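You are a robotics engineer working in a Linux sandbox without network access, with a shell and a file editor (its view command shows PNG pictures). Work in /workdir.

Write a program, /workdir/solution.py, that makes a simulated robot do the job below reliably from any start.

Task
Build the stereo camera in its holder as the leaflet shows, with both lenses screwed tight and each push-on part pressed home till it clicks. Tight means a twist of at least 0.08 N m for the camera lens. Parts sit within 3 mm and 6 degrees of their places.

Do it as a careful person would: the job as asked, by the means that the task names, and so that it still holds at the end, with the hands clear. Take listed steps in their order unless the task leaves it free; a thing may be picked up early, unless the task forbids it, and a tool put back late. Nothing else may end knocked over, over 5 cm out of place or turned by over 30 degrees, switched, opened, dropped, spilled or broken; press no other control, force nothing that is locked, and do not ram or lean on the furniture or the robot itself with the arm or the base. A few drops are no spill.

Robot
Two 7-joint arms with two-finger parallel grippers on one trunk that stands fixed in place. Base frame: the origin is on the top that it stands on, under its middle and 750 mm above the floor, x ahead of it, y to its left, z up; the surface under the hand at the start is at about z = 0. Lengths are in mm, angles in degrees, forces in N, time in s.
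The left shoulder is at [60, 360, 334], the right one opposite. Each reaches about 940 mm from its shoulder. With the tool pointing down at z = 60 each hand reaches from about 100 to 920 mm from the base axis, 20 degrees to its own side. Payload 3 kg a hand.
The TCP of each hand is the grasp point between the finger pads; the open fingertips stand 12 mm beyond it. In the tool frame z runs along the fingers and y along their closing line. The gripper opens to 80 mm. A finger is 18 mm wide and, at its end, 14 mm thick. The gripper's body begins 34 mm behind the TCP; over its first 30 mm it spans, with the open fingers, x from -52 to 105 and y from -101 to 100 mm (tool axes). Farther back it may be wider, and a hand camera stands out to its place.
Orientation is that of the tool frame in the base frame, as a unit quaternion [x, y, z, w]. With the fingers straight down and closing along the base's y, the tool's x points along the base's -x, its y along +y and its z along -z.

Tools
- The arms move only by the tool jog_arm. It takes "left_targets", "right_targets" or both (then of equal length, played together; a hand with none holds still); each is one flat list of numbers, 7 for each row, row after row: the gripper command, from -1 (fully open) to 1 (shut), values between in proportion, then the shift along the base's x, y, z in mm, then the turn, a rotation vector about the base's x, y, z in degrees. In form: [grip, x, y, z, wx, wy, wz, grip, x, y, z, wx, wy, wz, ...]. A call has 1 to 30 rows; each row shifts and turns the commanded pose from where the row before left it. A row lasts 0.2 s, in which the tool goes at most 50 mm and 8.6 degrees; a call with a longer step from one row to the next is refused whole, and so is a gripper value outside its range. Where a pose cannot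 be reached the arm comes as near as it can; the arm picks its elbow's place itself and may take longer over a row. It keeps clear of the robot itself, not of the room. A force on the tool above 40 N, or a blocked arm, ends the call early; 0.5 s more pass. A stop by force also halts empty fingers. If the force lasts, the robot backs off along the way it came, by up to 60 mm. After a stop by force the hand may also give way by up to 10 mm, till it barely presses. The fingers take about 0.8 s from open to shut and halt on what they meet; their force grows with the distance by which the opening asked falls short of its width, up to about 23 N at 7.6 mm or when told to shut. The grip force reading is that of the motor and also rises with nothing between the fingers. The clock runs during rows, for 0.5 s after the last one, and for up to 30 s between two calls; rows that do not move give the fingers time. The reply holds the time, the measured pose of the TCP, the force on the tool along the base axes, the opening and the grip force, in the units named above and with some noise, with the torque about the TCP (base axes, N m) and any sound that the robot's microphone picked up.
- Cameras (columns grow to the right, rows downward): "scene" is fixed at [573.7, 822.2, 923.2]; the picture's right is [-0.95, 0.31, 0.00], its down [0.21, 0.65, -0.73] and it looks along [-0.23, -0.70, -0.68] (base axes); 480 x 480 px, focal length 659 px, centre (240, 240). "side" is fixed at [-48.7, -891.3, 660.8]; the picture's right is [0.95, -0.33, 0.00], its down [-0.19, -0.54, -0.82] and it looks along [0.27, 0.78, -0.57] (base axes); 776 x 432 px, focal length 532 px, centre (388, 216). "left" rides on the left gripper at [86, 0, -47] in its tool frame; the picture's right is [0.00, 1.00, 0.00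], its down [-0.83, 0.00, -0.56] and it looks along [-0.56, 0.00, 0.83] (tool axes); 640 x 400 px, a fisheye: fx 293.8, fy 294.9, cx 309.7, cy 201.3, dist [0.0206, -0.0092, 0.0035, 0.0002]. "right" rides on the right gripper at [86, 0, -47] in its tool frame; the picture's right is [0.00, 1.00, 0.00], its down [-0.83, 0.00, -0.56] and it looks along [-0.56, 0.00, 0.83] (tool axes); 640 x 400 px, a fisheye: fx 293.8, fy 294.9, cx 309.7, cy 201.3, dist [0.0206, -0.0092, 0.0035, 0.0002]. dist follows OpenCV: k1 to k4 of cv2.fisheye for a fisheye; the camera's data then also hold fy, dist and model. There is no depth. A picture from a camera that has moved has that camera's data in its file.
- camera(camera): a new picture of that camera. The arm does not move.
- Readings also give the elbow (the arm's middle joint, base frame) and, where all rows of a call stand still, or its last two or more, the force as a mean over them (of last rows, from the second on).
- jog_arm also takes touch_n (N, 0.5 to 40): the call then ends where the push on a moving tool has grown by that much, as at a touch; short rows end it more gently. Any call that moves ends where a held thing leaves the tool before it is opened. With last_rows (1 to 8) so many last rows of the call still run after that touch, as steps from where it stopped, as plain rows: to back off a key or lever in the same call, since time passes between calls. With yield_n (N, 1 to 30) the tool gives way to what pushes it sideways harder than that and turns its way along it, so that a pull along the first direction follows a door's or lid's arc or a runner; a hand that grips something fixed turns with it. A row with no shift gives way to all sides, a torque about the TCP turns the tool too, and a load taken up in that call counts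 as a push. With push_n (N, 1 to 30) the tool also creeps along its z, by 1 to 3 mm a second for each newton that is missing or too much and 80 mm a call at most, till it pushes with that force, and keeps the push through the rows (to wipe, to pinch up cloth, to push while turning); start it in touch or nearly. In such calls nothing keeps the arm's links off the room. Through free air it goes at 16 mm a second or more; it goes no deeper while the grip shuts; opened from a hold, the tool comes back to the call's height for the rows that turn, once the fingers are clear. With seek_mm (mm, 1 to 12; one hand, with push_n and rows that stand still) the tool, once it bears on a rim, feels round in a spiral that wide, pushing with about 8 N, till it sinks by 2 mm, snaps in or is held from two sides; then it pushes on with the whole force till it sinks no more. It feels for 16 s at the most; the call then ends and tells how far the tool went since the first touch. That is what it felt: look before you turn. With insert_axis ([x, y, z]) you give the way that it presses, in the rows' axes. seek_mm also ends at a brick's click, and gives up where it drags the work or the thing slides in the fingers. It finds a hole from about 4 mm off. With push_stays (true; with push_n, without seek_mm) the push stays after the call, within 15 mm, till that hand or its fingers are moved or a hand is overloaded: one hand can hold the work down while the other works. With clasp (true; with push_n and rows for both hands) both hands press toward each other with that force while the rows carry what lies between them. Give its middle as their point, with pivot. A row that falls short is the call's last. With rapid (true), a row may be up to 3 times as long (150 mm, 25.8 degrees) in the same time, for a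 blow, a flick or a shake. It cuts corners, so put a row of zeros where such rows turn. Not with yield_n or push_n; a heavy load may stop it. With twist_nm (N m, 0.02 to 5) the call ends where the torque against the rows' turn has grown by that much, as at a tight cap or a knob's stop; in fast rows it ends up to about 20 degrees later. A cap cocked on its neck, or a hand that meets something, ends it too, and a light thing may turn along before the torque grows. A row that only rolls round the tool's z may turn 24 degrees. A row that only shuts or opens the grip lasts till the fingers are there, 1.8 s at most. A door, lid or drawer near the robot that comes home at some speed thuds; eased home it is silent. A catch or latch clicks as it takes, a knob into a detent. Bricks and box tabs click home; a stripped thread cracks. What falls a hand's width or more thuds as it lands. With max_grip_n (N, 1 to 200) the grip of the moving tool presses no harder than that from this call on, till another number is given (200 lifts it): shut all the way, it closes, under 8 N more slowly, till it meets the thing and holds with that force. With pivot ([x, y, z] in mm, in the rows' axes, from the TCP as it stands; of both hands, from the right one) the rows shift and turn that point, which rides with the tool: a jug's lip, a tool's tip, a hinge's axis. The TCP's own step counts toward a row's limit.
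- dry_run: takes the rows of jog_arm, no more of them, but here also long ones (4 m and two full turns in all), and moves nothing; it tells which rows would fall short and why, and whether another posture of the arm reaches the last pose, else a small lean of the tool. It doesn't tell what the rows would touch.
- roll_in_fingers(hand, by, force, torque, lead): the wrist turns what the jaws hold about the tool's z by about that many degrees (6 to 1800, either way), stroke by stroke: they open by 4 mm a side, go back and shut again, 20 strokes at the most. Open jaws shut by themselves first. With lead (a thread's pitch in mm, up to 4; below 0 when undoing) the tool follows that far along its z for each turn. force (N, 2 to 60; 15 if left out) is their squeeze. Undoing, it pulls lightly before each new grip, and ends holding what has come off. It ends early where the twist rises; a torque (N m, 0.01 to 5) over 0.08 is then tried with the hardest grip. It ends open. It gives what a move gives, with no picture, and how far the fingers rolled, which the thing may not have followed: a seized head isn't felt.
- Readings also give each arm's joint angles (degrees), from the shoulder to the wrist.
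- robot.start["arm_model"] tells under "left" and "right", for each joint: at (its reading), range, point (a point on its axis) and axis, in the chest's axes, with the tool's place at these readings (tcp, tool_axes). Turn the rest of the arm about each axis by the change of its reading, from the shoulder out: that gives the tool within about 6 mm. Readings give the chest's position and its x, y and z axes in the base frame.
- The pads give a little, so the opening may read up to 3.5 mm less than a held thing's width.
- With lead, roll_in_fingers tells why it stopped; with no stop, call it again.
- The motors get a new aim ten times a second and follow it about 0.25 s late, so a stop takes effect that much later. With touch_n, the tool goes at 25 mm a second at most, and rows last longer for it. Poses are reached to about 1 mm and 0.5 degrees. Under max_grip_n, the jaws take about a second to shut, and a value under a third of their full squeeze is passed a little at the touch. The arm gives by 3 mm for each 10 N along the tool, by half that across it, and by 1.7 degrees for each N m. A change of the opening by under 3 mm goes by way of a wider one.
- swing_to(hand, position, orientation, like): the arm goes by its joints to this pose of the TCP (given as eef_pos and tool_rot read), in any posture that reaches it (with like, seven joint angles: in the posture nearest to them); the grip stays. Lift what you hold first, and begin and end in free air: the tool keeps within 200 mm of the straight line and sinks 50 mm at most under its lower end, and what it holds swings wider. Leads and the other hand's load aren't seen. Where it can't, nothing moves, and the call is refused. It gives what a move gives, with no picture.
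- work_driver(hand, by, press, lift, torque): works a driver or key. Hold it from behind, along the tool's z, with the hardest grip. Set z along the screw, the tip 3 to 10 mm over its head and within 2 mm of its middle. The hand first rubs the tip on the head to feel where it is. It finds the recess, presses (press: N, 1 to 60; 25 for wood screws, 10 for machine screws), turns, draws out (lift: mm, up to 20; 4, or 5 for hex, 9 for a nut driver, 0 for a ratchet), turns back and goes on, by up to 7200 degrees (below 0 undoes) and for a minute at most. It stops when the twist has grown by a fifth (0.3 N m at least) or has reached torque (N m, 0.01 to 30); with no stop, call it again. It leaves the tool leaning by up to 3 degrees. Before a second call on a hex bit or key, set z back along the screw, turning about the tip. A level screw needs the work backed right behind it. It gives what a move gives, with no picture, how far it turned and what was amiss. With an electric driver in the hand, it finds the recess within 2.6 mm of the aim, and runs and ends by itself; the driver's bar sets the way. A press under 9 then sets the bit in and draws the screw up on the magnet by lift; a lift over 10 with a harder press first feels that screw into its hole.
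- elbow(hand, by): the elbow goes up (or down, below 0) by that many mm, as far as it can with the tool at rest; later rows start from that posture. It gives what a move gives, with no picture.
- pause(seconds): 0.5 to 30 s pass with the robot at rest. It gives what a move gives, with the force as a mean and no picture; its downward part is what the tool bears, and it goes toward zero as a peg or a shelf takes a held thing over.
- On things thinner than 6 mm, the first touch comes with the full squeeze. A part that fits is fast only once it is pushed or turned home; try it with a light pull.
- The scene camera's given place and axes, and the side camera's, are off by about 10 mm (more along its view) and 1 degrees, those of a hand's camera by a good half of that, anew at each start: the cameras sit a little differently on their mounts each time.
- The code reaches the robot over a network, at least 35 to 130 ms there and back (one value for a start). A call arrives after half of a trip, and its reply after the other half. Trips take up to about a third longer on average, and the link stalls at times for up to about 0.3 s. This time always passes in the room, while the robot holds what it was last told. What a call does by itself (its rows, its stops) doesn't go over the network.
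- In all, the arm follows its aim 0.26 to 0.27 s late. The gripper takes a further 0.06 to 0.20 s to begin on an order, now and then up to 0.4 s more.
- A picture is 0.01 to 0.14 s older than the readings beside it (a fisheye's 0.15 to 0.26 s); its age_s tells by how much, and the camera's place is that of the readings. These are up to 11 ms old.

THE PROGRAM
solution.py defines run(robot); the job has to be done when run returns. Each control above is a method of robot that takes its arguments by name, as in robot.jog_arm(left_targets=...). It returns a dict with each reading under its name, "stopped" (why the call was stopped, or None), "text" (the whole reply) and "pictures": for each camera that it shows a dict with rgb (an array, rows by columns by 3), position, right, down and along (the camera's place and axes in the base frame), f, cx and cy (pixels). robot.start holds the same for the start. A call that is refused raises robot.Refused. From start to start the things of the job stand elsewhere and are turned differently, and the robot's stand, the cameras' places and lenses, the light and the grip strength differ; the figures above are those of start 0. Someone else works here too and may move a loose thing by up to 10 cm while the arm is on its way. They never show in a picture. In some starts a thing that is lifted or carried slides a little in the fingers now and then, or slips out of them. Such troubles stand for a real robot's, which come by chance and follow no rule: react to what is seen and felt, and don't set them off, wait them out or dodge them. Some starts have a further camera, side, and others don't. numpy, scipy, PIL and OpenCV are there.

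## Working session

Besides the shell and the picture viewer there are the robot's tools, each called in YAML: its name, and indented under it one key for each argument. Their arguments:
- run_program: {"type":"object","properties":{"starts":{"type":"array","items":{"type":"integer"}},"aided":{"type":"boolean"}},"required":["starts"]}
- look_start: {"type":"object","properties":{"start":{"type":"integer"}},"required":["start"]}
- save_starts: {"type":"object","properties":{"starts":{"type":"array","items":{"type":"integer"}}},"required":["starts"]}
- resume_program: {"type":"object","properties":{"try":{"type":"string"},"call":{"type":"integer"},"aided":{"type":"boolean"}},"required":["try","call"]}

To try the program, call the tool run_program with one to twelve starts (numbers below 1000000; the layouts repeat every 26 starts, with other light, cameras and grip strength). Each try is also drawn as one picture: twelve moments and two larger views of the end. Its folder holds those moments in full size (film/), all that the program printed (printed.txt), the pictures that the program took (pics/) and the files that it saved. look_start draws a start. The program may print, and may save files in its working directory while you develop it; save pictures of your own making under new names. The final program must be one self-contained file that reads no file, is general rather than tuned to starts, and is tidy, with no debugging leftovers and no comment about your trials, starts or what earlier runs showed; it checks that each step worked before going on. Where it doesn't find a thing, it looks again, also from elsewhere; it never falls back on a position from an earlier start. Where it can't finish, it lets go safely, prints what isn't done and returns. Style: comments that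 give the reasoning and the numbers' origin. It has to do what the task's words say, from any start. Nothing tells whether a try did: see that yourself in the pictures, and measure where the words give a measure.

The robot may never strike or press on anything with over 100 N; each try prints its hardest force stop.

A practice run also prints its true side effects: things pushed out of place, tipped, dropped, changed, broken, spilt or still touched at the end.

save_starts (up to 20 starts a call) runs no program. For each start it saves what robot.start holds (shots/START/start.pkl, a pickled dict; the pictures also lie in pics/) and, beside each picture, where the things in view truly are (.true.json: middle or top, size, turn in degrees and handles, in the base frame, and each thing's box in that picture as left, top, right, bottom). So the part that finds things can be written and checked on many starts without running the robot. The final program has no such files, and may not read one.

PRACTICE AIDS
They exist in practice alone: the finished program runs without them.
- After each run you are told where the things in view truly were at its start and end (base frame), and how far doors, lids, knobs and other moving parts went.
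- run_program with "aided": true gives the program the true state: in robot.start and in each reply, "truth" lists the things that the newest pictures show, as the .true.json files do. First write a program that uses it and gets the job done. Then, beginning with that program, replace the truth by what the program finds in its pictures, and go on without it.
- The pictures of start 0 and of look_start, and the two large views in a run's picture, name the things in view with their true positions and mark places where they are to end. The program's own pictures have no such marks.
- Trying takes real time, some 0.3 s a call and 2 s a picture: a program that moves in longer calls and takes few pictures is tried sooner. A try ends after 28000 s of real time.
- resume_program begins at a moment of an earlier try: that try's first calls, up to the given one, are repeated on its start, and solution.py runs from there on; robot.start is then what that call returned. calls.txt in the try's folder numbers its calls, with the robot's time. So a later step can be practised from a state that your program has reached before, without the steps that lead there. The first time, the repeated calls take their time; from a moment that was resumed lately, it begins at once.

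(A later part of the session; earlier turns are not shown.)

```bash
cd /workdir && wc -l src/*.py dev/*.py && cat src/10_geometry.py src/20_shapes.py src/25_parts.py
```

```text
    72 src/10_geometry.py
   122 src/20_shapes.py
   118 src/25_parts.py
   185 src/30_vision.py
   163 src/35_finding.py
    59 src/37_fallen.py
   151 src/40_hand.py
   102 src/50_bench.py
    87 src/60_routes.py
   208 src/70_survey.py
   225 src/75_plan.py
   323 src/80_job.py
    48 dev/base.py
    30 dev/cam0.py
    15 dev/crop.py
    13 dev/data.py
    30 dev/dims.py
    27 dev/drops.py
   115 dev/exp.py
    20 dev/lib.py
    14 dev/mont.py
    15 dev/ov.py
    14 dev/relview.py
    94 dev/run_exp.py
    37 dev/run_job.py
    24 dev/run_survey.py
    20 dev/run_x.py
    24 dev/scene.py
    14 dev/show.py
    28 dev/spy.py
     9 dev/sv.py
    20 dev/t1.py
    15 dev/t10.py
    27 dev/t11.py
     7 dev/t12.py
    17 dev/t2.py
    29 dev/t3.py
    29 dev/t4.py
     6 dev/t5.py
    28 dev/t6.py
    14 dev/t7.py
    11 dev/t8.py
    15 dev/t9.py
    20 dev/tab.py
     8 dev/truth.py
    27 dev/vloc.py
    26 dev/vplan.py
    29 dev/vslide.py
    13 dev/vstray.py
    11 dev/why.py
  2758 total
import copy
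import functools
import itertools
import math
import re
from dataclasses import dataclass

import cv2
import numpy as np
from scipy.ndimage import grey_opening, minimum_filter1d
from scipy.spatial.transform import Rotation


# ---------------------------------------------------------------------------------------------
# Poses (4 x 4 matrices; mm and degrees throughout)
# ---------------------------------------------------------------------------------------------

def pose(x=0.0, y=0.0, z=0.0, rx=0.0, ry=0.0, rz=0.0):
    """A shift, and a turn given as a rotation vector."""
    m = np.eye(4)
    m[:3, :3] = cv2.Rodrigues(np.radians(np.array([rx, ry, rz], float)))[0]
    m[:3, 3] = x, y, z
    return m


def inverse(m):
    out = np.eye(4)
    out[:3, :3] = m[:3, :3].T
    out[:3, 3] = -m[:3, :3].T @ m[:3, 3]
    return out


def carry(m, points):
    return np.asarray(points, float) @ m[:3, :3].T + m[:3, 3]


def shifted(m, x=0.0, y=0.0, z=0.0):
    """The same pose, moved along the base axes."""
    out = m.copy()
    out[:3, 3] += x, y, z
    return out


def turn_between(a, b):
    """The rotation vector, about the base axes, that takes pose a to pose b."""
    return Rotation.from_matrix(b[:3, :3] @ a[:3, :3].T).as_rotvec(degrees=True)


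def yaw_of(m):
    """The heading of a pose, read from its y axis, which a tool pointing down shares with the base."""
    return math.degrees(math.atan2(-m[0, 1], m[1, 1]))


def lean_of(m):
    return math.degrees(math.acos(min(1.0, abs(m[2, 2]))))


def wrap(angle, period=360.0):
    return (angle + period / 2) % period - period / 2


def apart(a, b):
    """The distance between two poses, seen from above."""
    return math.hypot(a[0, 3] - b[0, 3], a[1, 3] - b[1, 3])


def tool_down(x, y, z, yaw=0.0, tip=0.0):
    """Fingers down; at yaw 0 the camera trails toward the robot. A tip swings the fingers toward
    the camera's side, so that the hand leans the other way and the camera rises."""
    return pose(x, y, z, rz=yaw) @ pose(ry=180.0 + tip)


# ---------------------------------------------------------------------------------------------
# Shapes: a few solids and the edges that a picture shows of them
# ---------------------------------------------------------------------------------------------

class Shape:
    """Built up by chained calls. The origin is the middle of the underside, z is up."""

    def __init__(self, spacing=2.0):
        self.spacing = spacing          # between two sample points on an edge
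        self.boxes, self.drums, self.balls, self.outlined_drums = [], [], [], []
        self.points, self.tangents = np.zeros((0, 3)), np.zeros((0, 3))

    def _add(self, points, tangents):
        self.points = np.vstack([self.points, points])
        self.tangents = np.vstack([self.tangents, tangents])
        return self

    def line(self, a, b):
        a, b = np.array(a, float), np.array(b, float)
        length = np.linalg.norm(b - a)
        count = max(1, int(length / self.spacing - 0.37))
        along = (np.arange(count) + 1.0) / (count + 1.0)
        return self._add(a + along[:, None] * (b - a), np.tile((b - a) / length, (count, 1)))

    def frame(self, length, width, z, x=0.0, y=0.0):
        corners = [(x + i * length / 2, y + j * width / 2, z) for i, j in ((1, 1), (-1, 1), (-1, -1), (1, -1))]
        for k in range(4):
            self.line(corners[k - 1], corners[k])
        return self

    def ring(self, diameter, z, x=0.0, y=0.0):
        count = max(8, 4 * int(diameter * math.pi / self.spacing / 4 + 0.5))
        angle = (np.arange(count) + 0.5) * 2 * math.pi / count
        c, s, zero = np.cos(angle), np.sin(angle), np.zeros(count)
        return self._add(np.c_[x + c * diameter / 2, y + s * diameter / 2, zero + z], np.c_[-s, c, zero])

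    def box(self, length, width, low, high, x=0.0, y=0.0, edges="top sides foot"):
        self.boxes.append([(x - length / 2, y - width / 2, low), (x + length / 2, y + width / 2, high)])
        if "top" in edges:
            self.frame(length, width, high, x, y)
        if "foot" in edges:
            self.frame(length, width, low, x, y)
        if "sides" in edges:
            for cx in (x - length / 2, x + length / 2):
                for cy in (y - width / 2, y + width / 2):
                    self.line((cx, cy, low), (cx, cy, high))
        return self

    def drum(self, diameter, low, high, x=0.0, y=0.0, edges="top sides foot"):
        self.drums.append((x, y, diameter / 2, low, high))
        if "top" in edges:
            self.ring(diameter, high, x, y)
        if "foot" in edges:
            self.ring(diameter, low, x, y)
        if "sides" in edges:
            self.outlined_drums.append(self.drums[-1])
        return self

    def ball(self, diameter, z):
        self.balls.append((z, diameter / 2))
        return self

    def crosswise(self):
        """The same solids, without the edges that run along x."""
        shape, across = copy.copy(self), abs(self.tangents[:, 0]) < 0.9
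        shape.points, shape.tangents = self.points[across], self.tangents[across]
        return shape

    def hulls(self):
        """For each solid, points that span it."""
        angle = np.linspace(0, 2 * math.pi, 16, endpoint=False)
        for low, high in self.boxes:
            yield np.array(list(itertools.product(*zip(low, high))), float)
        for x, y, radius, low, high in self.drums + [(0, 0, r, z - r, z + r) for z, r in self.balls]:
            yield np.array([(x + radius * math.cos(a), y + radius * math.sin(a), z) for a in angle for z in (low, high)])

    def edges(self, eye):
        """Sample points and their tangents, with the outlines that round solids have from the eye."""
        points, tangents = [self.points], [self.tangents]
        for x, y, radius, low, high in self.outlined_drums:
            distance = math.hypot(eye[0] - x, eye[1] - y)
            if distance > 1.5 * radius:
                count = max(1, int((high - low) / self.spacing - 0.37))
                z = low + (high - low) * (np.arange(count) + 1.0) / (count + 1.0)
                for side in (1, -1):
                    angle = math.atan2(eye[1] - y, eye[0] - x) + side * math.acos(radius / distance)
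                    points.append(np.c_[0 * z + x + radius * math.cos(angle), 0 * z + y + radius * math.sin(angle), z])
                    tangents.append(np.tile([0.0, 0.0, 1.0], (count, 1)))
        for z, radius in self.balls:
            sight = eye - (0.0, 0.0, z)
            distance = np.linalg.norm(sight)
            u, v = np.linalg.svd(sight[None])[2][1:]
            angle = np.linspace(0, 2 * math.pi, 32, endpoint=False)[:, None]
            sine = radius / distance
            points.append((0.0, 0.0, z) + sight * sine ** 2
                          + radius * math.sqrt(1 - sine ** 2) * (u * np.cos(angle) + v * np.sin(angle)))
            tangents.append(v * np.cos(angle) - u * np.sin(angle))
        return np.vstack(points), np.vstack(tangents)

    def hides(self, points, eye, grow=-0.25):
        """Which points have a solid between them and the eye. Solids are shrunk a little by default,
        so that none hides its own edges."""
        way = eye - points
        way[np.abs(way) < 1e-9] = 1e-9
        hidden = np.zeros(len(points), bool)
        for low, high in self.boxes:
            a, b = (np.subtract(low, grow) - points) / way, (np.add(high, grow) - points) / way
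            hidden |= np.maximum(np.minimum(a, b).max(1), 0) < np.minimum(np.maximum(a, b).min(1), 1)
        flat = (way[:, :2] ** 2).sum(1)
        for x, y, radius, low, high in self.drums:
            a, b = (low - grow - points[:, 2]) / way[:, 2], (high + grow - points[:, 2]) / way[:, 2]
            first, last = np.maximum(np.minimum(a, b), 0), np.minimum(np.maximum(a, b), 1)
            off = points[:, :2] - (x, y)
            nearest = np.clip(-(off * way[:, :2]).sum(1) / flat, first, last)
            hidden |= (first < last) & (np.linalg.norm(off + nearest[:, None] * way[:, :2], axis=1) < radius + grow)
        for z, radius in self.balls:
            off = points - (0.0, 0.0, z)
            nearest = np.clip(-(off * way).sum(1) / (way ** 2).sum(1), 0, 1)
            hidden |= np.linalg.norm(off + nearest[:, None] * way, axis=1) < radius + grow
        return hidden


# ---------------------------------------------------------------------------------------------
# The kit. Sizes were measured in close pictures; x runs along the camera's long side.
# ---------------------------------------------------------------------------------------------

def holder_shape():
    """The screwed-down board, its four fences and the camera's back; the origin is on the table."""
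    shape = Shape(3.0).box(324, 92, 0, 12, edges="").box(270, 58, 12, 19.5, edges="top")
    shape.frame(258.4, 46.1, 26.8).frame(258.4, 46.1, 19.6)
    shape.box(34.4, 10.1, 20, 26.3, edges="top").frame(35.8, 11.7, 19.6)
    for i in (1, -1):
        shape.box(250.8, 11.7, 12, 16.6, y=35.5 * i, edges="top").box(11.6, 58.7, 12, 16.6, x=141.6 * i, edges="top")
        shape.box(264, 3, 20, 26.8, y=24.55 * i, edges="").box(3, 52, 20, 26.8, x=130.7 * i, edges="")
        for j in (1, -1):
            shape.drum(5, 20, 45, 75 * i, 14.5 * j, edges="sides").ring(7.2, 12.5, 157.3 * i, 29.5 * j)
    return shape


def processor_shape():
    shape = Shape().box(53.7, 39.7, 0, 11.4).drum(7.9, 11.4, 18.5, edges="sides foot").ring(5, 19.5)
    for i in (1, -1):
        shape.frame(6.1, 8.1, 11.4, 21 * i, 12 * i).frame(6.1, 8.1, 11.4, 21 * i, -4 * i)
    return shape


def sensor_shape():
    shape = Shape().box(37.8, 39.9, 0, 10.7).frame(16.3, 16.3, 10.7).frame(11.6, 11.6, 10.7)
    for y, z in itertools.product((14.5, -14.5), (0, 10.7)):
        shape.ring(5.9, z, y=y)
    return shape


def mount_shape():
    shape = Shape().box(38, 40, 0, 11.4).drum(21.5, 11.4, 16.6, edges="top foot").ring(17.1, 16.6).ring(17.1, 0)
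    for y, z in itertools.product((14.5, -14.5), (0, 11.4)):
        shape.ring(5.9, z, y=y)
    return shape


def lens_shape():
    return Shape(1.5).drum(16, 0, 8, edges="sides foot").drum(25.7, 8.3, 41.3).ring(25.7, 19.6).ring(25.7, 22)


def cover_shape():
    shape = Shape(3.0).box(270, 58, 0, 35.8).ring(20.4, 35.8)
    for i in (1, -1):
        shape.drum(34, 35.8, 39.6, 75 * i, edges="top foot").ring(29.1, 39.6, 75 * i)
        shape.drum(10, 35.8, 41.7, 32 * i, edges="sides foot").ring(6.5, 43.2, 32 * i)
        shape.ring(6.4, 35.8, 121 * i, 17).ring(6.4, 35.8, 121 * i, -17)
    return shape


def marker_shape():
    return Shape(1.5).drum(5.6, 0, 10, edges="sides").drum(13.7, 10, 22, edges="sides foot").ball(15.8, 28.7)


# Colours as tints (see Shot) less the table's: that way the light and the camera's cast drop out.
WHITE, GREY, BLACK = (0.25, -0.11, 0.22), (-0.72, -0.12, 0.29), (-1.2, -0.12, 0.22)
GREEN, BLUE, RED = (-0.66, -0.69, -0.1), (-0.25, -0.45, 0.65), (-0.6, 0.48, 0.0)
ORANGE, YELLOW, HOLLOW = (-0.3, 0.29, -0.23), (-0.2, 0.04, -0.33), (-1.1, 0.0, 0.0)


@dataclass(frozen=True, eq=False)
class Kind:
    name: str
    shape: Shape
    size: tuple                 # length, width, height
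    face: float                 # the height at which `patches` lie
    patches: tuple              # (colour, outer, inner): a number is a circle's diameter, a pair a rectangle
    grip: float = 0.0           # the TCP's usual height over the underside while it is held
    shallow: float = 0.0        # the fingertips reach down at least to this height
    stands_at: float = 0.0      # the underside's height as supplied: lenses and markers stand in a rack

    @property
    def round(self):
        return self.size[0] == self.size[1]

    @property
    def colour(self):
        """What most of its surface shows."""
        return YELLOW if self is LAMP else self.patches[0][0]

    @property
    def middle(self):
        return pose(z=self.size[2] / 2)


HOLDER = Kind("holder", holder_shape(), (324, 92, 46), 20, ((GREY, (266, 54), 0),))
PROCESSOR = Kind("processor module", processor_shape(), (54, 40, 20), 11, ((GREEN, (52, 38), 10),), 14.5, 6.5)
PROJECTOR = Kind("pattern projector", Shape(1.5).drum(17.6, 0, 32.8).ring(11.6, 34.1).ring(8.6, 0), (18, 18, 34), 30,
                 ((RED, 18, 10),), 24, 20)
SINK = Kind("heat sink", Shape().drum(31.9, 0, 13.8).ring(19, 13.8).ring(19, 0), (32, 32, 14), 14,
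            ((ORANGE, 31, 20), (HOLLOW, 14, 0)), 14.5, 8)
SENSOR = Kind("image sensor", sensor_shape(), (38, 40, 11), 11, ((BLUE, (36, 38), (18, 18)),), 14.5, 5.5)
MOUNT = Kind("lens mount", mount_shape(), (38, 40, 17), 12, ((WHITE, (36, 38), 22), (HOLLOW, 13, 0)), 14.5, 6.5)
LENS = Kind("camera lens", lens_shape(), (26, 26, 42), 36, ((BLACK, 26, 14),), 32, 28, 8)
COVER = Kind("camera cover", cover_shape(), (270, 58, 43), 36, ((WHITE, (266, 54), 24), (HOLLOW, 14, 0)), 36, 29)
LAMP = Kind("work lamp", Shape(1.5).drum(21.8, 0, 17.1, edges="sides foot").ring(16, 18.1).ring(10.6, 0), (22, 22, 18), 18,
            ((WHITE, 13, 0), (YELLOW, 24, 18)), 14.5, 9.5)
HOOD = Kind("lens hood", Shape().drum(41.7, 0, 29.8).ring(35.4, 29.8).ring(35.4, 0), (42, 42, 30), 30, ((ORANGE, 42, 35),), 22, 19)
MARKER = Kind("tracking marker", marker_shape(), (16, 16, 37), 30, ((WHITE, 14, 0),), 29, 21, 6)


@dataclass(frozen=True)
class Step:
    """One step of the leaflet. Heights are those of the part's underside, over the table."""
    kind: Kind
    seats: tuple                # x and y in the holder's frame
    z: float                    # once it is home
    entry: float                # how far above that it first meets its pins, peg or hole
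    clicks: bool = False


MIDDLE, EYES = ((0, 0),), ((75, 0), (-75, 0))
STEPS = (Step(PROCESSOR, MIDDLE, 20, 7, True), Step(PROJECTOR, MIDDLE, 31.5, 9, True), Step(SINK, MIDDLE, 31.7, 34),
         Step(SENSOR, EYES, 20, 27), Step(MOUNT, EYES, 31, 16), Step(LENS, EYES, 43, 5), Step(COVER, MIDDLE, 20, 62, True),
         Step(LAMP, ((32, 0), (-32, 0)), 56, 7, True), Step(HOOD, EYES, 56, 26, True),
         Step(MARKER, ((121, 17), (121, -17), (-121, 17), (-121, -17)), 46, 10))
STEP_OF = {step.kind: step for step in STEPS}
```

```bash
cd /workdir && cat src/30_vision.py
```

```text
# ---------------------------------------------------------------------------------------------
# Pictures, and fitting shapes to them
# ---------------------------------------------------------------------------------------------

# The hand camera in the tool frame, as the robot's description gives it (34.25 degrees of slant).
CAMERA_IN_TOOL = pose(86.0, 0.0, -47.0, ry=-34.25) @ pose(rz=90.0)
FISHEYE_FIELD = 60.0        # degrees off the axis; the picture's corners are black from about 62 on
WIDE_FIT = (8.0, 6.0, 4.0, 3.0, 2.0, 1.5)       # how far edges are sought in each round of a fit, in pixels
EDGE_CONTRAST = 2.5         # grey levels per pixel that count as an edge, above the grain


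def finger_shape(opening):
    """What the fingers hide, in the tool frame: the pads and the links that slant away above them."""
    shape = Shape()
    for side in (1, -1):
        shape.box(18, 15, -13, 12, y=side * (opening / 2 + 7.5), edges="")
        shape.box(22, 40, -45, -7, y=side * (opening / 2 + 23), edges="")
    return shape


class Shot:
    """One picture of a hand camera, with the tool's pose and the camera's seat on the tool."""

    def __init__(self, picture, tool, mount, opening):
        self.tool, self.mount, self.fingers = tool, mount, finger_shape(opening)
        self.focal = np.float32([picture["f"], picture["fy"]])
        self.centre = np.float32([picture["cx"], picture["cy"]])
        self.dist = np.float32(picture["dist"])
        smooth = cv2.GaussianBlur(picture["rgb"].astype(np.float32), (0, 0), 0.7)
        # Tones serve for edges: brightness and two colour differences, scaled to a common exposure.
        gain = np.float32(170.0 / max(60.0, np.percentile(smooth[::4, ::4].mean(2), 80)))
        self.tones = gain * smooth @ np.float32([[0.33, 0.7, -0.4], [0.34, -0.7, -0.4], [0.33, 0.0, 0.8]])
        # Tints serve for colours: the logarithms of brightness, red over green and blue over green.
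        self.tints = np.log(smooth + 6) @ np.float32([[1 / 3, 1, 0], [1 / 3, -1, -1], [1 / 3, 0, 1]])
        rows, columns = smooth.shape[:2]
        coarse = np.dstack(np.meshgrid(np.arange(2.0, columns, 4), np.arange(2.0, rows, 4)))
        far = carry(inverse(tool), self.camera[:3, 3] + 500 * self.rays(coarse)).reshape(-1, 3)
        free = self.shows(coarse) & ~self.fingers.hides(far, mount[:3, 3], 5).reshape(coarse.shape[:2])
        self.free = cv2.resize(free.astype(np.float32), (columns, rows))
        self.table = None           # the table's tint; the hand that took the picture fills it in

    @property
    def camera(self):
        return self.tool @ self.mount

    def blurred(self, pixels):
        return cv2.GaussianBlur(self.tones, (0, 0), pixels)

    def _spread(self, angle):
        k, square = self.dist, angle * angle
        return 1 + square * (k[0] + square * (k[1] + square * (k[2] + square * k[3])))

    def pixels(self, points):
        """Where points, given in the camera's frame, fall in the picture."""
        radius = np.hypot(points[..., 0], points[..., 1]) + 1e-9
        angle = np.arctan2(radius, points[..., 2])
        return points[..., :2] * (angle * self._spread(angle) / radius)[..., None] * self.focal + self.centre

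    def project(self, points):
        return self.pixels(carry(inverse(self.camera), points))

    def rays(self, pixels):
        """The directions, in the base frame, that pixels look along."""
        flat = (np.asarray(pixels, float) - self.centre) / self.focal
        reach = np.linalg.norm(flat, axis=-1) + 1e-9
        angle = reach
        for _ in range(4):
            angle = reach / self._spread(angle)
        rays = np.concatenate([flat * (np.sin(angle) / reach)[..., None], np.cos(angle)[..., None]], -1)
        return rays @ self.camera[:3, :3].T

    def tints_at(self, points):
        """The tints at an array of points (two leading axes), and a weight that is 0 where the picture
        doesn't show them and falls to a half at 20 degrees off the vertical."""
        sight = (points - self.camera[:3, 3]).astype(np.float32)
        pixels = self.pixels(sight @ self.camera[:3, :3].astype(np.float32))
        steep = (sight[..., 2] ** 2 / np.einsum("ijk,ijk->ij", sight, sight)) ** 6
        return sample(self.tints, pixels), steep * (sample(self.free, pixels) > 0.9)

    def shows(self, pixels, margin=4):
        rows, columns = self.tones.shape[:2]
        x, y = pixels[..., 0], pixels[..., 1]
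        round_part = np.linalg.norm((pixels - self.centre) / self.focal, axis=-1) < math.radians(FISHEYE_FIELD)
        return round_part & (x > margin) & (x < columns - 1 - margin) & (y > margin) & (y < rows - 1 - margin)


def sample(image, pixels):
    """The image at an array of pixel places (two leading axes), interpolated."""
    return cv2.remap(image, np.ascontiguousarray(pixels, np.float32), None, cv2.INTER_LINEAR,
                     borderMode=cv2.BORDER_REPLICATE)


class Sighting:
    """A shape as one picture should show it. Screens are (shape, pose) pairs that may stand before it."""

    def __init__(self, shot, shape, screens=()):
        self.shot, self.shape, self.screens = shot, shape, screens

    def unhidden(self, points, seen):
        """Which of the shape's points the camera sees, with the shape at pose `seen` in its frame."""
        shot = self.shot
        in_camera = carry(seen, points)
        free = shot.shows(shot.pixels(in_camera)) & ~self.shape.hides(points, inverse(seen)[:3, 3])
        free &= ~shot.fingers.hides(carry(shot.mount, in_camera), shot.mount[:3, 3], 0.5)
        for shape, place in self.screens:
            to_screen = inverse(place) @ shot.camera
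            free &= ~shape.hides(carry(to_screen, in_camera), to_screen[:3, 3], 0.3)
        return free

    def outline(self, seen):
        """The visible edge points, their pixels and their normals in the picture."""
        points, tangents = self.shape.edges(inverse(seen)[:3, 3])
        free = self.unhidden(points, seen)
        points, tangents = points[free], tangents[free]
        pixels = self.shot.pixels(carry(seen, points))
        along = self.shot.pixels(carry(seen, points + 0.1 * tangents)) - pixels
        along /= np.linalg.norm(along, axis=1, keepdims=True) + 1e-9
        return points, pixels, np.c_[-along[:, 1], along[:, 0]]

    def match(self, seen, reach):
        """For each edge point, the picture's edge within `reach` pixels across it, and a weight."""
        points, pixels, normals = self.outline(seen)
        if not len(points):
            return points, pixels, normals, np.zeros(0)
        steps = np.arange(-reach - 1.0, reach + 1.01, 0.5)
        across = pixels[:, None] + steps[None, :, None] * normals[:, None]
        along = np.c_[normals[:, 1], -normals[:, 0]][:, None]
        profile = sum(sample(self.shot.tones, across + k * along) for k in (-1.0, 0.0, 1.0)) / 3
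        slope = np.linalg.norm(profile[:, 2:] - profile[:, :-2], axis=2)
        before, here, after, steps = slope[:, :-2], slope[:, 1:-1], slope[:, 2:], steps[2:-2]
        peak = (here >= before) & (here > after) & (here > EDGE_CONTRAST)
        # Near edges are preferred to strong ones, or a bold neighbour would draw the fit away.
        best = np.argmax(peak * np.sqrt(here) * np.exp(-(steps / reach) ** 2), axis=1)
        pick = np.arange(len(points)), best
        bend = np.minimum(before[pick] - 2 * here[pick] + after[pick], -1e-6)
        offset = steps[best] + 0.25 * np.clip((before[pick] - after[pick]) / bend, -1, 1)
        return points, pixels + offset[:, None] * normals, normals, peak[pick] * np.minimum(here[pick] / 10.0, 1.0)

    def search(self, seen, trials, apart_by):
        """How well the outline lies on the picture's edges after each trial move (in the shape's frame).
        The picture is blurred to suit trials that are that many mm apart."""
        blur = max(1.0, round(1.2 * apart_by * self.shot.focal[0] / np.linalg.norm(seen[:3, 3])) / 2)
        points, pixels, normals = self.outline(seen)
        if len(points) < 8:
            return np.zeros(len(trials))
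        stride = 1 + len(points) // 160
        points, normals = points[::stride], normals[::stride].astype(np.float32)
        moves = seen @ trials
        pixels = self.shot.pixels(points @ moves[:, :3, :3].transpose(0, 2, 1) + moves[:, None, :3, 3])
        tones = self.shot.blurred(blur)
        step = np.linalg.norm(sample(tones, pixels + blur * normals) - sample(tones, pixels - blur * normals), axis=2)
        return (step / (step + 20.0) * self.shot.shows(pixels)).mean(1)


def fit(sightings, seen_at, spread, reaches=(4.0, 3.0, 2.0, 1.5)):
    """Finds the unknowns that lay all outlines on the pictures' edges.

    seen_at(unknowns) gives each sighting's pose in its camera's frame. The unknowns start at 0 and are
    expected within `spread`. Returns them, the share of the visible edge points that found an edge,
    and their standard errors.
    """
    unknowns, prior = np.zeros(len(spread)), np.diag(1.0 / np.square(spread))
    for reach in reaches:
        matches = [s.match(seen, reach) for s, seen in zip(sightings, seen_at(unknowns))]
        strength = np.concatenate([m[3] for m in matches])
        if len(strength) < 8:
            return unknowns, 0.0, np.array(spread, float)

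        def misses(values):
            return np.concatenate([((s.shot.pixels(carry(seen, points)) - found) * normals).sum(1) for
                                   s, seen, (points, found, normals, _) in zip(sightings, seen_at(values), matches)])

        miss = misses(unknowns)
        slopes = np.array([(misses(unknowns + step) - miss) / 0.01 for step in 0.01 * np.eye(len(spread))]).T
        change = np.zeros(len(spread))
        for _ in range(6):
            weight = strength / (1 + ((miss + slopes @ change) / (0.3 * reach)) ** 2)
            normal = slopes.T @ (slopes * weight[:, None]) + prior
            change = -np.linalg.solve(normal, slopes.T @ (weight * miss) + prior @ unknowns)
        unknowns = unknowns + change
    share = np.mean((strength > 0) & (np.abs(miss + slopes @ change) < 1.0))
    return unknowns, float(share), np.sqrt(np.diag(np.linalg.inv(normal)))
```

```bash
cd /workdir && cat src/35_finding.py src/37_fallen.py
```

```text
# ---------------------------------------------------------------------------------------------
# Finding things: by colour in a plan of the table, then exactly by their edges
# ---------------------------------------------------------------------------------------------

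CELL = 2.0                  # mm; plans cover what the arms can reach on this side of the leaflets
PLAN_X, PLAN_Y = np.meshgrid(np.arange(-60, 700, CELL, np.float32), np.arange(-760, 760, CELL, np.float32), indexing="ij")


def cells(points):
    """The plan's row and column under each point."""
    return tuple(((points[..., k] - plan[0, 0]) / CELL + 0.5).astype(int).clip(0, plan.shape[k] - 1)
                 for k, plan in enumerate((PLAN_X, PLAN_Y)))


def around(place, radius):
    return np.hypot(PLAN_X - place[0, 3], PLAN_Y - place[1, 3]) < radius


def table_tint(shot, hue=None):
    """The table's tint in a picture. From high up it is what most of the bench shows; in a close
    picture it is told from the parts by its hue, which the same camera has seen from high up."""
    if hue is None:
        bench = np.mgrid[120:400:6, -450:450:6, 0:1].reshape(3, -1).T
        tints, weight = shot.tints_at(bench[None])
        return np.median(tints[weight > 0], axis=0)
    tints = shot.tints[::4, ::4].reshape(-1, 3)
    off = np.linalg.norm(tints[:, 1:] - hue, axis=1)
    return np.median(tints[off <= max(0.08, np.percentile(off, 5))], axis=0)


def plan_view(shots, z, window=np.s_[:, :]):
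    """The tints, less the table's, as they lie in the plane at that height; steep views count most."""
    points = np.dstack([PLAN_X[window], PLAN_Y[window], 0 * PLAN_X[window] + z])
    total, weights = np.float32(0), np.float32(1e-9)
    for shot in shots:
        tints, weight = shot.tints_at(points)
        total, weights = total + weight[..., None] * (tints - shot.table), weights + weight[..., None]
    return total / weights


def likeness(tints, colour):
    """From 0 for the table to 1 for that colour. Shade changes brightness most, so it counts least."""
    scale = np.float32([0.3, 1.0, 1.0])
    tints, colour = tints * scale, np.float32(colour) * scale
    along = tints @ colour / (colour @ colour)
    aside = np.linalg.norm(tints - np.clip(along, 0, 1.5)[..., None] * colour, axis=-1)
    return np.clip(along, 0, 1) * np.exp(-(aside / (0.1 + 0.25 * np.linalg.norm(colour))) ** 2)


def mean_between(image, outer, inner, yaw):
    """At each cell, the image's mean between two circles (diameters) or rectangles (pairs) about it."""
    reach = math.ceil(np.linalg.norm(outer) / 2 / CELL)
    grid = np.mgrid[-reach:reach + 1, -reach:reach + 1].transpose(1, 2, 0) * CELL @ pose(rz=yaw)[:2, :2]

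    def within(size):
        inside = size / 2 - np.linalg.norm(grid, axis=2) if np.isscalar(size) else (np.divide(size, 2) - abs(grid)).min(2)
        return np.clip(inside / CELL + 0.5, 0, 1) * np.any(size)

    area = within(outer) - within(inner)
    return cv2.filter2D(image, -1, (area / area.sum()).astype(np.float32), borderType=cv2.BORDER_CONSTANT)


def colour_spots(shots, kind, z, allowed, most, yaws=None):
    """The places, best first, where the kind's patches show and their main colour ends around them."""
    left, top, width, height = cv2.boundingRect(allowed.astype(np.uint8))
    pad = int(kind.size[0] / 2 / CELL) + 8
    window = np.s_[max(0, top - pad):top + height + pad, max(0, left - pad):left + width + pad]
    tints, x, y = plan_view(shots, z + kind.face, window), PLAN_X[window], PLAN_Y[window]
    maps = [likeness(tints, colour) for colour, _, _ in kind.patches]
    edge = kind.patches[0][1]
    best, heading = np.zeros(x.shape), np.zeros(x.shape)
    for yaw in yaws or ([0] if kind.round else range(-180, 0, 5 if kind.size[0] > 100 else 15)):
        means = [mean_between(m, outer, inner, yaw) for m, (_, outer, inner) in zip(maps, kind.patches)]
        means[0] -= mean_between(maps[0], np.add(edge, 18), np.add(edge, 8), yaw)
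        score = np.prod(np.clip(means, 0, 1), axis=0) ** (1 / len(means)) * allowed[window]
        heading[score > best] = yaw
        best = np.maximum(best, score)
    spots = []
    while len(spots) < most and best.max() > 0.2:
        at = np.unravel_index(best.argmax(), best.shape)
        spots.append((best[at], pose(x[at], y[at], z, rz=heading[at])))
        best[np.hypot(x - x[at], y - y[at]) < 0.6 * kind.size[0] + 6] = 0
    return spots


def settle(shots, kind, guess, reach, screens=()):
    """Slides a thing that rests at about `guess`, by up to `reach` mm, till its edges fit.
    Returns its pose and the share of its edges that were found."""
    sightings = [Sighting(shot, kind.shape, screens) for shot in shots]

    def moved(start, x, y, yaw):
        return shifted(start, x, y) @ pose(0, 0, 0, *(yaw * start[2, :3]))

    turn = 0 if kind.round else 1.5 if kind.size[0] > 100 else 6
    shifts = np.linspace(-reach, reach, 13)
    trials = np.array([shifted(turned, x, y) for turned in (moved(guess, 0, 0, yaw) for yaw in {-turn, 0, turn})
                       for x in shifts for y in shifts])
    start = trials[sum(s.search(inverse(s.shot.camera) @ guess, inverse(guess) @ trials, reach / 6) for s in sightings).argmax()]
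    found, share, _ = fit(sightings, lambda u: [inverse(shot.camera) @ moved(start, *u) for shot in shots], [3, 3, 3])
    return moved(start, *found), share


def slide_lengthwise(shots, kind, place, reach):
    """The long edges of a long thing fit anywhere along it, so those across it have to tell where it is.
    Returns the best place within `reach`, and how well these edges fit there."""
    sightings = [Sighting(shot, kind.shape.crosswise()) for shot in shots]

    def agreement(x):
        strength = np.concatenate([s.match(inverse(s.shot.camera) @ place @ pose(x), 1.5)[3] for s in sightings])
        return strength.sum() / (len(strength) + 20)

    best = max(np.arange(-reach, reach + 1.0), key=agreement)
    return place @ pose(best), agreement(best)


def finds(shots, kind, allowed, most, views=3, coloured=None):
    """What looks like this kind, standing as supplied: (quality, pose), best first.
    Colours are taken from the shots in `coloured`, if it is given."""
    found = []
    for colour, guess in colour_spots(coloured or shots, kind, kind.stands_at, allowed, most):
        best = sorted(shots, key=lambda s: -s.tints_at(carry(guess, kind.shape.points)[None])[1].mean())[:views]
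        # A nearly square part may show its colours a quarter turn off; its holes decide.
        turns = (0, 90) if 0 < abs(kind.size[0] - kind.size[1]) < 5 else (0,)
        place, share = max((settle(best, kind, guess @ pose(rz=turn), 8) for turn in turns), key=lambda f: f[1])
        if kind.size[0] > 100:
            place, share = settle(best, kind, slide_lengthwise(best, kind, place, 90)[0], 3)
        found.append((math.sqrt(colour) * share, place))
    return sorted(found, key=lambda f: -f[0])


def calibrate_on_holder(shots, holder):
    """Corrects, in place, the seat of the camera that took these shots: with the right one, the holder
    stands on the table and at one place in all of them. Returns that place, or None if there is none."""
    mount, sightings = shots[0].mount, []
    mount[:] = CAMERA_IN_TOOL
    # Unknown are the holder's place and the camera's shift. To begin with, z is 0 and the shift some 10 mm.
    equations, sides = [np.diag([0, 0, 2.0, 0.1, 0.1, 0.1])], [np.zeros(6)]
    shift = np.zeros(3)
    for shot in shots:
        sighting, to_camera, eye = Sighting(shot, HOLDER.shape), inverse(shot.camera), shot.camera[:3, 3]
        for _, spot in colour_spots([shot], HOLDER, 0.0, around(holder, 45), 1, [yaw_of(holder)]):
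            sight = (spot[:3, 3] - eye) / (spot[2, 3] - eye[2])
            guess, _ = max((settle([shot], HOLDER, pose(*(spot[:3, 3] + z * sight), rz=yaw_of(holder)), 8)
                            for z in range(-21, 22, 7)), key=lambda found: found[1])
            for reach in (60, 8):
                found, share, _ = fit([sighting], lambda u: [to_camera @ guess @ pose(*u)], [5, 5, 8, 1, 1, 2], WIDE_FIT)
                guess, agreement = slide_lengthwise([shot], HOLDER, guess @ pose(*found), reach)
            if share > 0.6 and agreement > 0.4:
                sightings.append(sighting)
                equations.append(np.c_[np.eye(3), -shot.camera[:3, :3]])
                sides.append(guess[:3, 3] - shot.camera[:3, :3] @ shift)
                place = np.linalg.lstsq(np.vstack(equations), np.concatenate(sides), rcond=None)[0]
                holder, shift = pose(*place[:3], rz=yaw_of(guess)), place[3:]
                mount[:] = CAMERA_IN_TOOL @ pose(*shift)
    if len(sightings) < 4:
        return None
    # That is good to a millimetre or two. Now all edges of all shots together, with the camera's turn as well.
    found, share, _ = fit(sightings, lambda u: [inverse(s.shot.tool @ mount @ pose(*u[:6])) @ holder @ pose(*u[6:9], rz=u[9])
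                                                for s in sightings], [3, 3, 3, 1, 1, 1, 3, 3, 3, 1], WIDE_FIT)
    if share < 0.6 or abs(holder[2, 3] + found[8]) > 2.5:
        return None
    mount[:] = mount @ pose(*found[:6])
    return holder @ pose(*found[6:9], rz=found[9])
# ---------------------------------------------------------------------------------------------
# Finding a part that has fallen, and may lie any way up
# ---------------------------------------------------------------------------------------------

def blob_scores(shots, kind, points, others):
    """How much each point (an array with two leading axes) looks like the middle of a patch of the kind's
    colour and size. `others` are the (shape, pose) pairs of known things, whose colour doesn't count."""
    total, count = np.zeros(points.shape[:2]), np.zeros(points.shape[:2])
    for shot in shots:
        eye = shot.camera[:3, 3]
        colour = likeness(shot.tints[1::2, 1::2] - shot.table, kind.colour) * (shot.free[1::2, 1::2] > 0.9)
        rows, columns = np.nonzero(colour > 0.05)
        far = eye + 1500 * shot.rays(2 * np.c_[columns, rows] + 1)
        for shape, place in others:
            known = shape.hides(carry(inverse(place), far), carry(inverse(place), eye), 2.5)
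            colour[rows[known], columns[known]] = 0
        pixels = shot.project(points)
        shown = sample(shot.free, pixels) * shot.shows(pixels) > 0.9
        if shown.any():
            radius = math.sqrt(kind.size[1] * kind.size[2]) / 4 * shot.focal[0] / np.percentile(np.linalg.norm(points[shown] - eye, axis=1), 20)
            blob = cv2.GaussianBlur(colour, (0, 0), 0.7 * radius) - cv2.GaussianBlur(colour, (0, 0), 2.5 * radius)
            total, count = total + shown * np.sqrt(np.maximum(sample(blob, (pixels - 1) / 2), 0)), count + shown
    return total / (count + 0.5)


def attitudes(kind):
    """Turns that cover all ways in which a part can lie, those flat on the table more densely.
    Every part looks the same after a half turn about its own axis."""
    for tilt in (0, 22, 45, 68, 90, 112, 135, 158, 180):
        step = 15 if tilt % 90 == 0 else 30
        count = max(1, round(360 / step * math.sin(math.radians(tilt))))
        spins = [0] if kind.round else [0, 90] if tilt == 90 else range(0, 180, step)
        for heading, spin in itertools.product(np.arange(count) * 360 / count, spins):
            yield pose(rz=heading) @ pose(ry=tilt) @ pose(rz=spin)


def fit_freely(shots, kind, guesses, screens):
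    """The best of the fits, in all six freedoms, that start near these poses of the part's middle.
    Returns the pose, the share of the visible edge points that fit, and how many more fit than don't."""
    sightings, to_foot = [Sighting(shot, kind.shape, screens) for shot in shots], inverse(kind.middle)
    shifts, starts, fits = np.array([pose(*shift) for shift in itertools.product((-7, -3.5, 0, 3.5, 7), repeat=3)]), [], []
    for guess in guesses:
        trials = shifts @ guess @ to_foot
        scores = sum(s.search(inverse(s.shot.camera) @ guess @ to_foot, inverse(guess @ to_foot) @ trials, 3.5) for s in sightings)
        starts.append((scores.max(), shifts[scores.argmax()] @ guess))

    def refine(start, reaches):
        found, share, _ = fit(sightings, lambda u: [inverse(shot.camera) @ start @ pose(*u) @ to_foot for shot in shots],
                              [3, 3, 3, 10, 10, 10], reaches)
        middle = start @ pose(*found)
        return middle, share, (2 * share - 1) * sum(len(s.outline(inverse(s.shot.camera) @ middle @ to_foot)[0]) for s in sightings)

    fits = [refine(start, WIDE_FIT) for _, start in sorted(starts, key=lambda start: -start[0])[:16]]
    # The outline alone hardly tells the top from the underside, or the long side from the short one.
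    best = max(fits, key=lambda found: found[2])[0]
    for flip, turn, shift in itertools.product((0, 180), (0,) if kind.round else (0, 90), (0, -4, 4)):
        fits.append(refine(best @ pose(z=shift, rx=flip) @ pose(rz=turn), WIDE_FIT[1:]))
    middle, share, lead = max(fits, key=lambda found: found[2])
    return middle @ to_foot, share, lead
```

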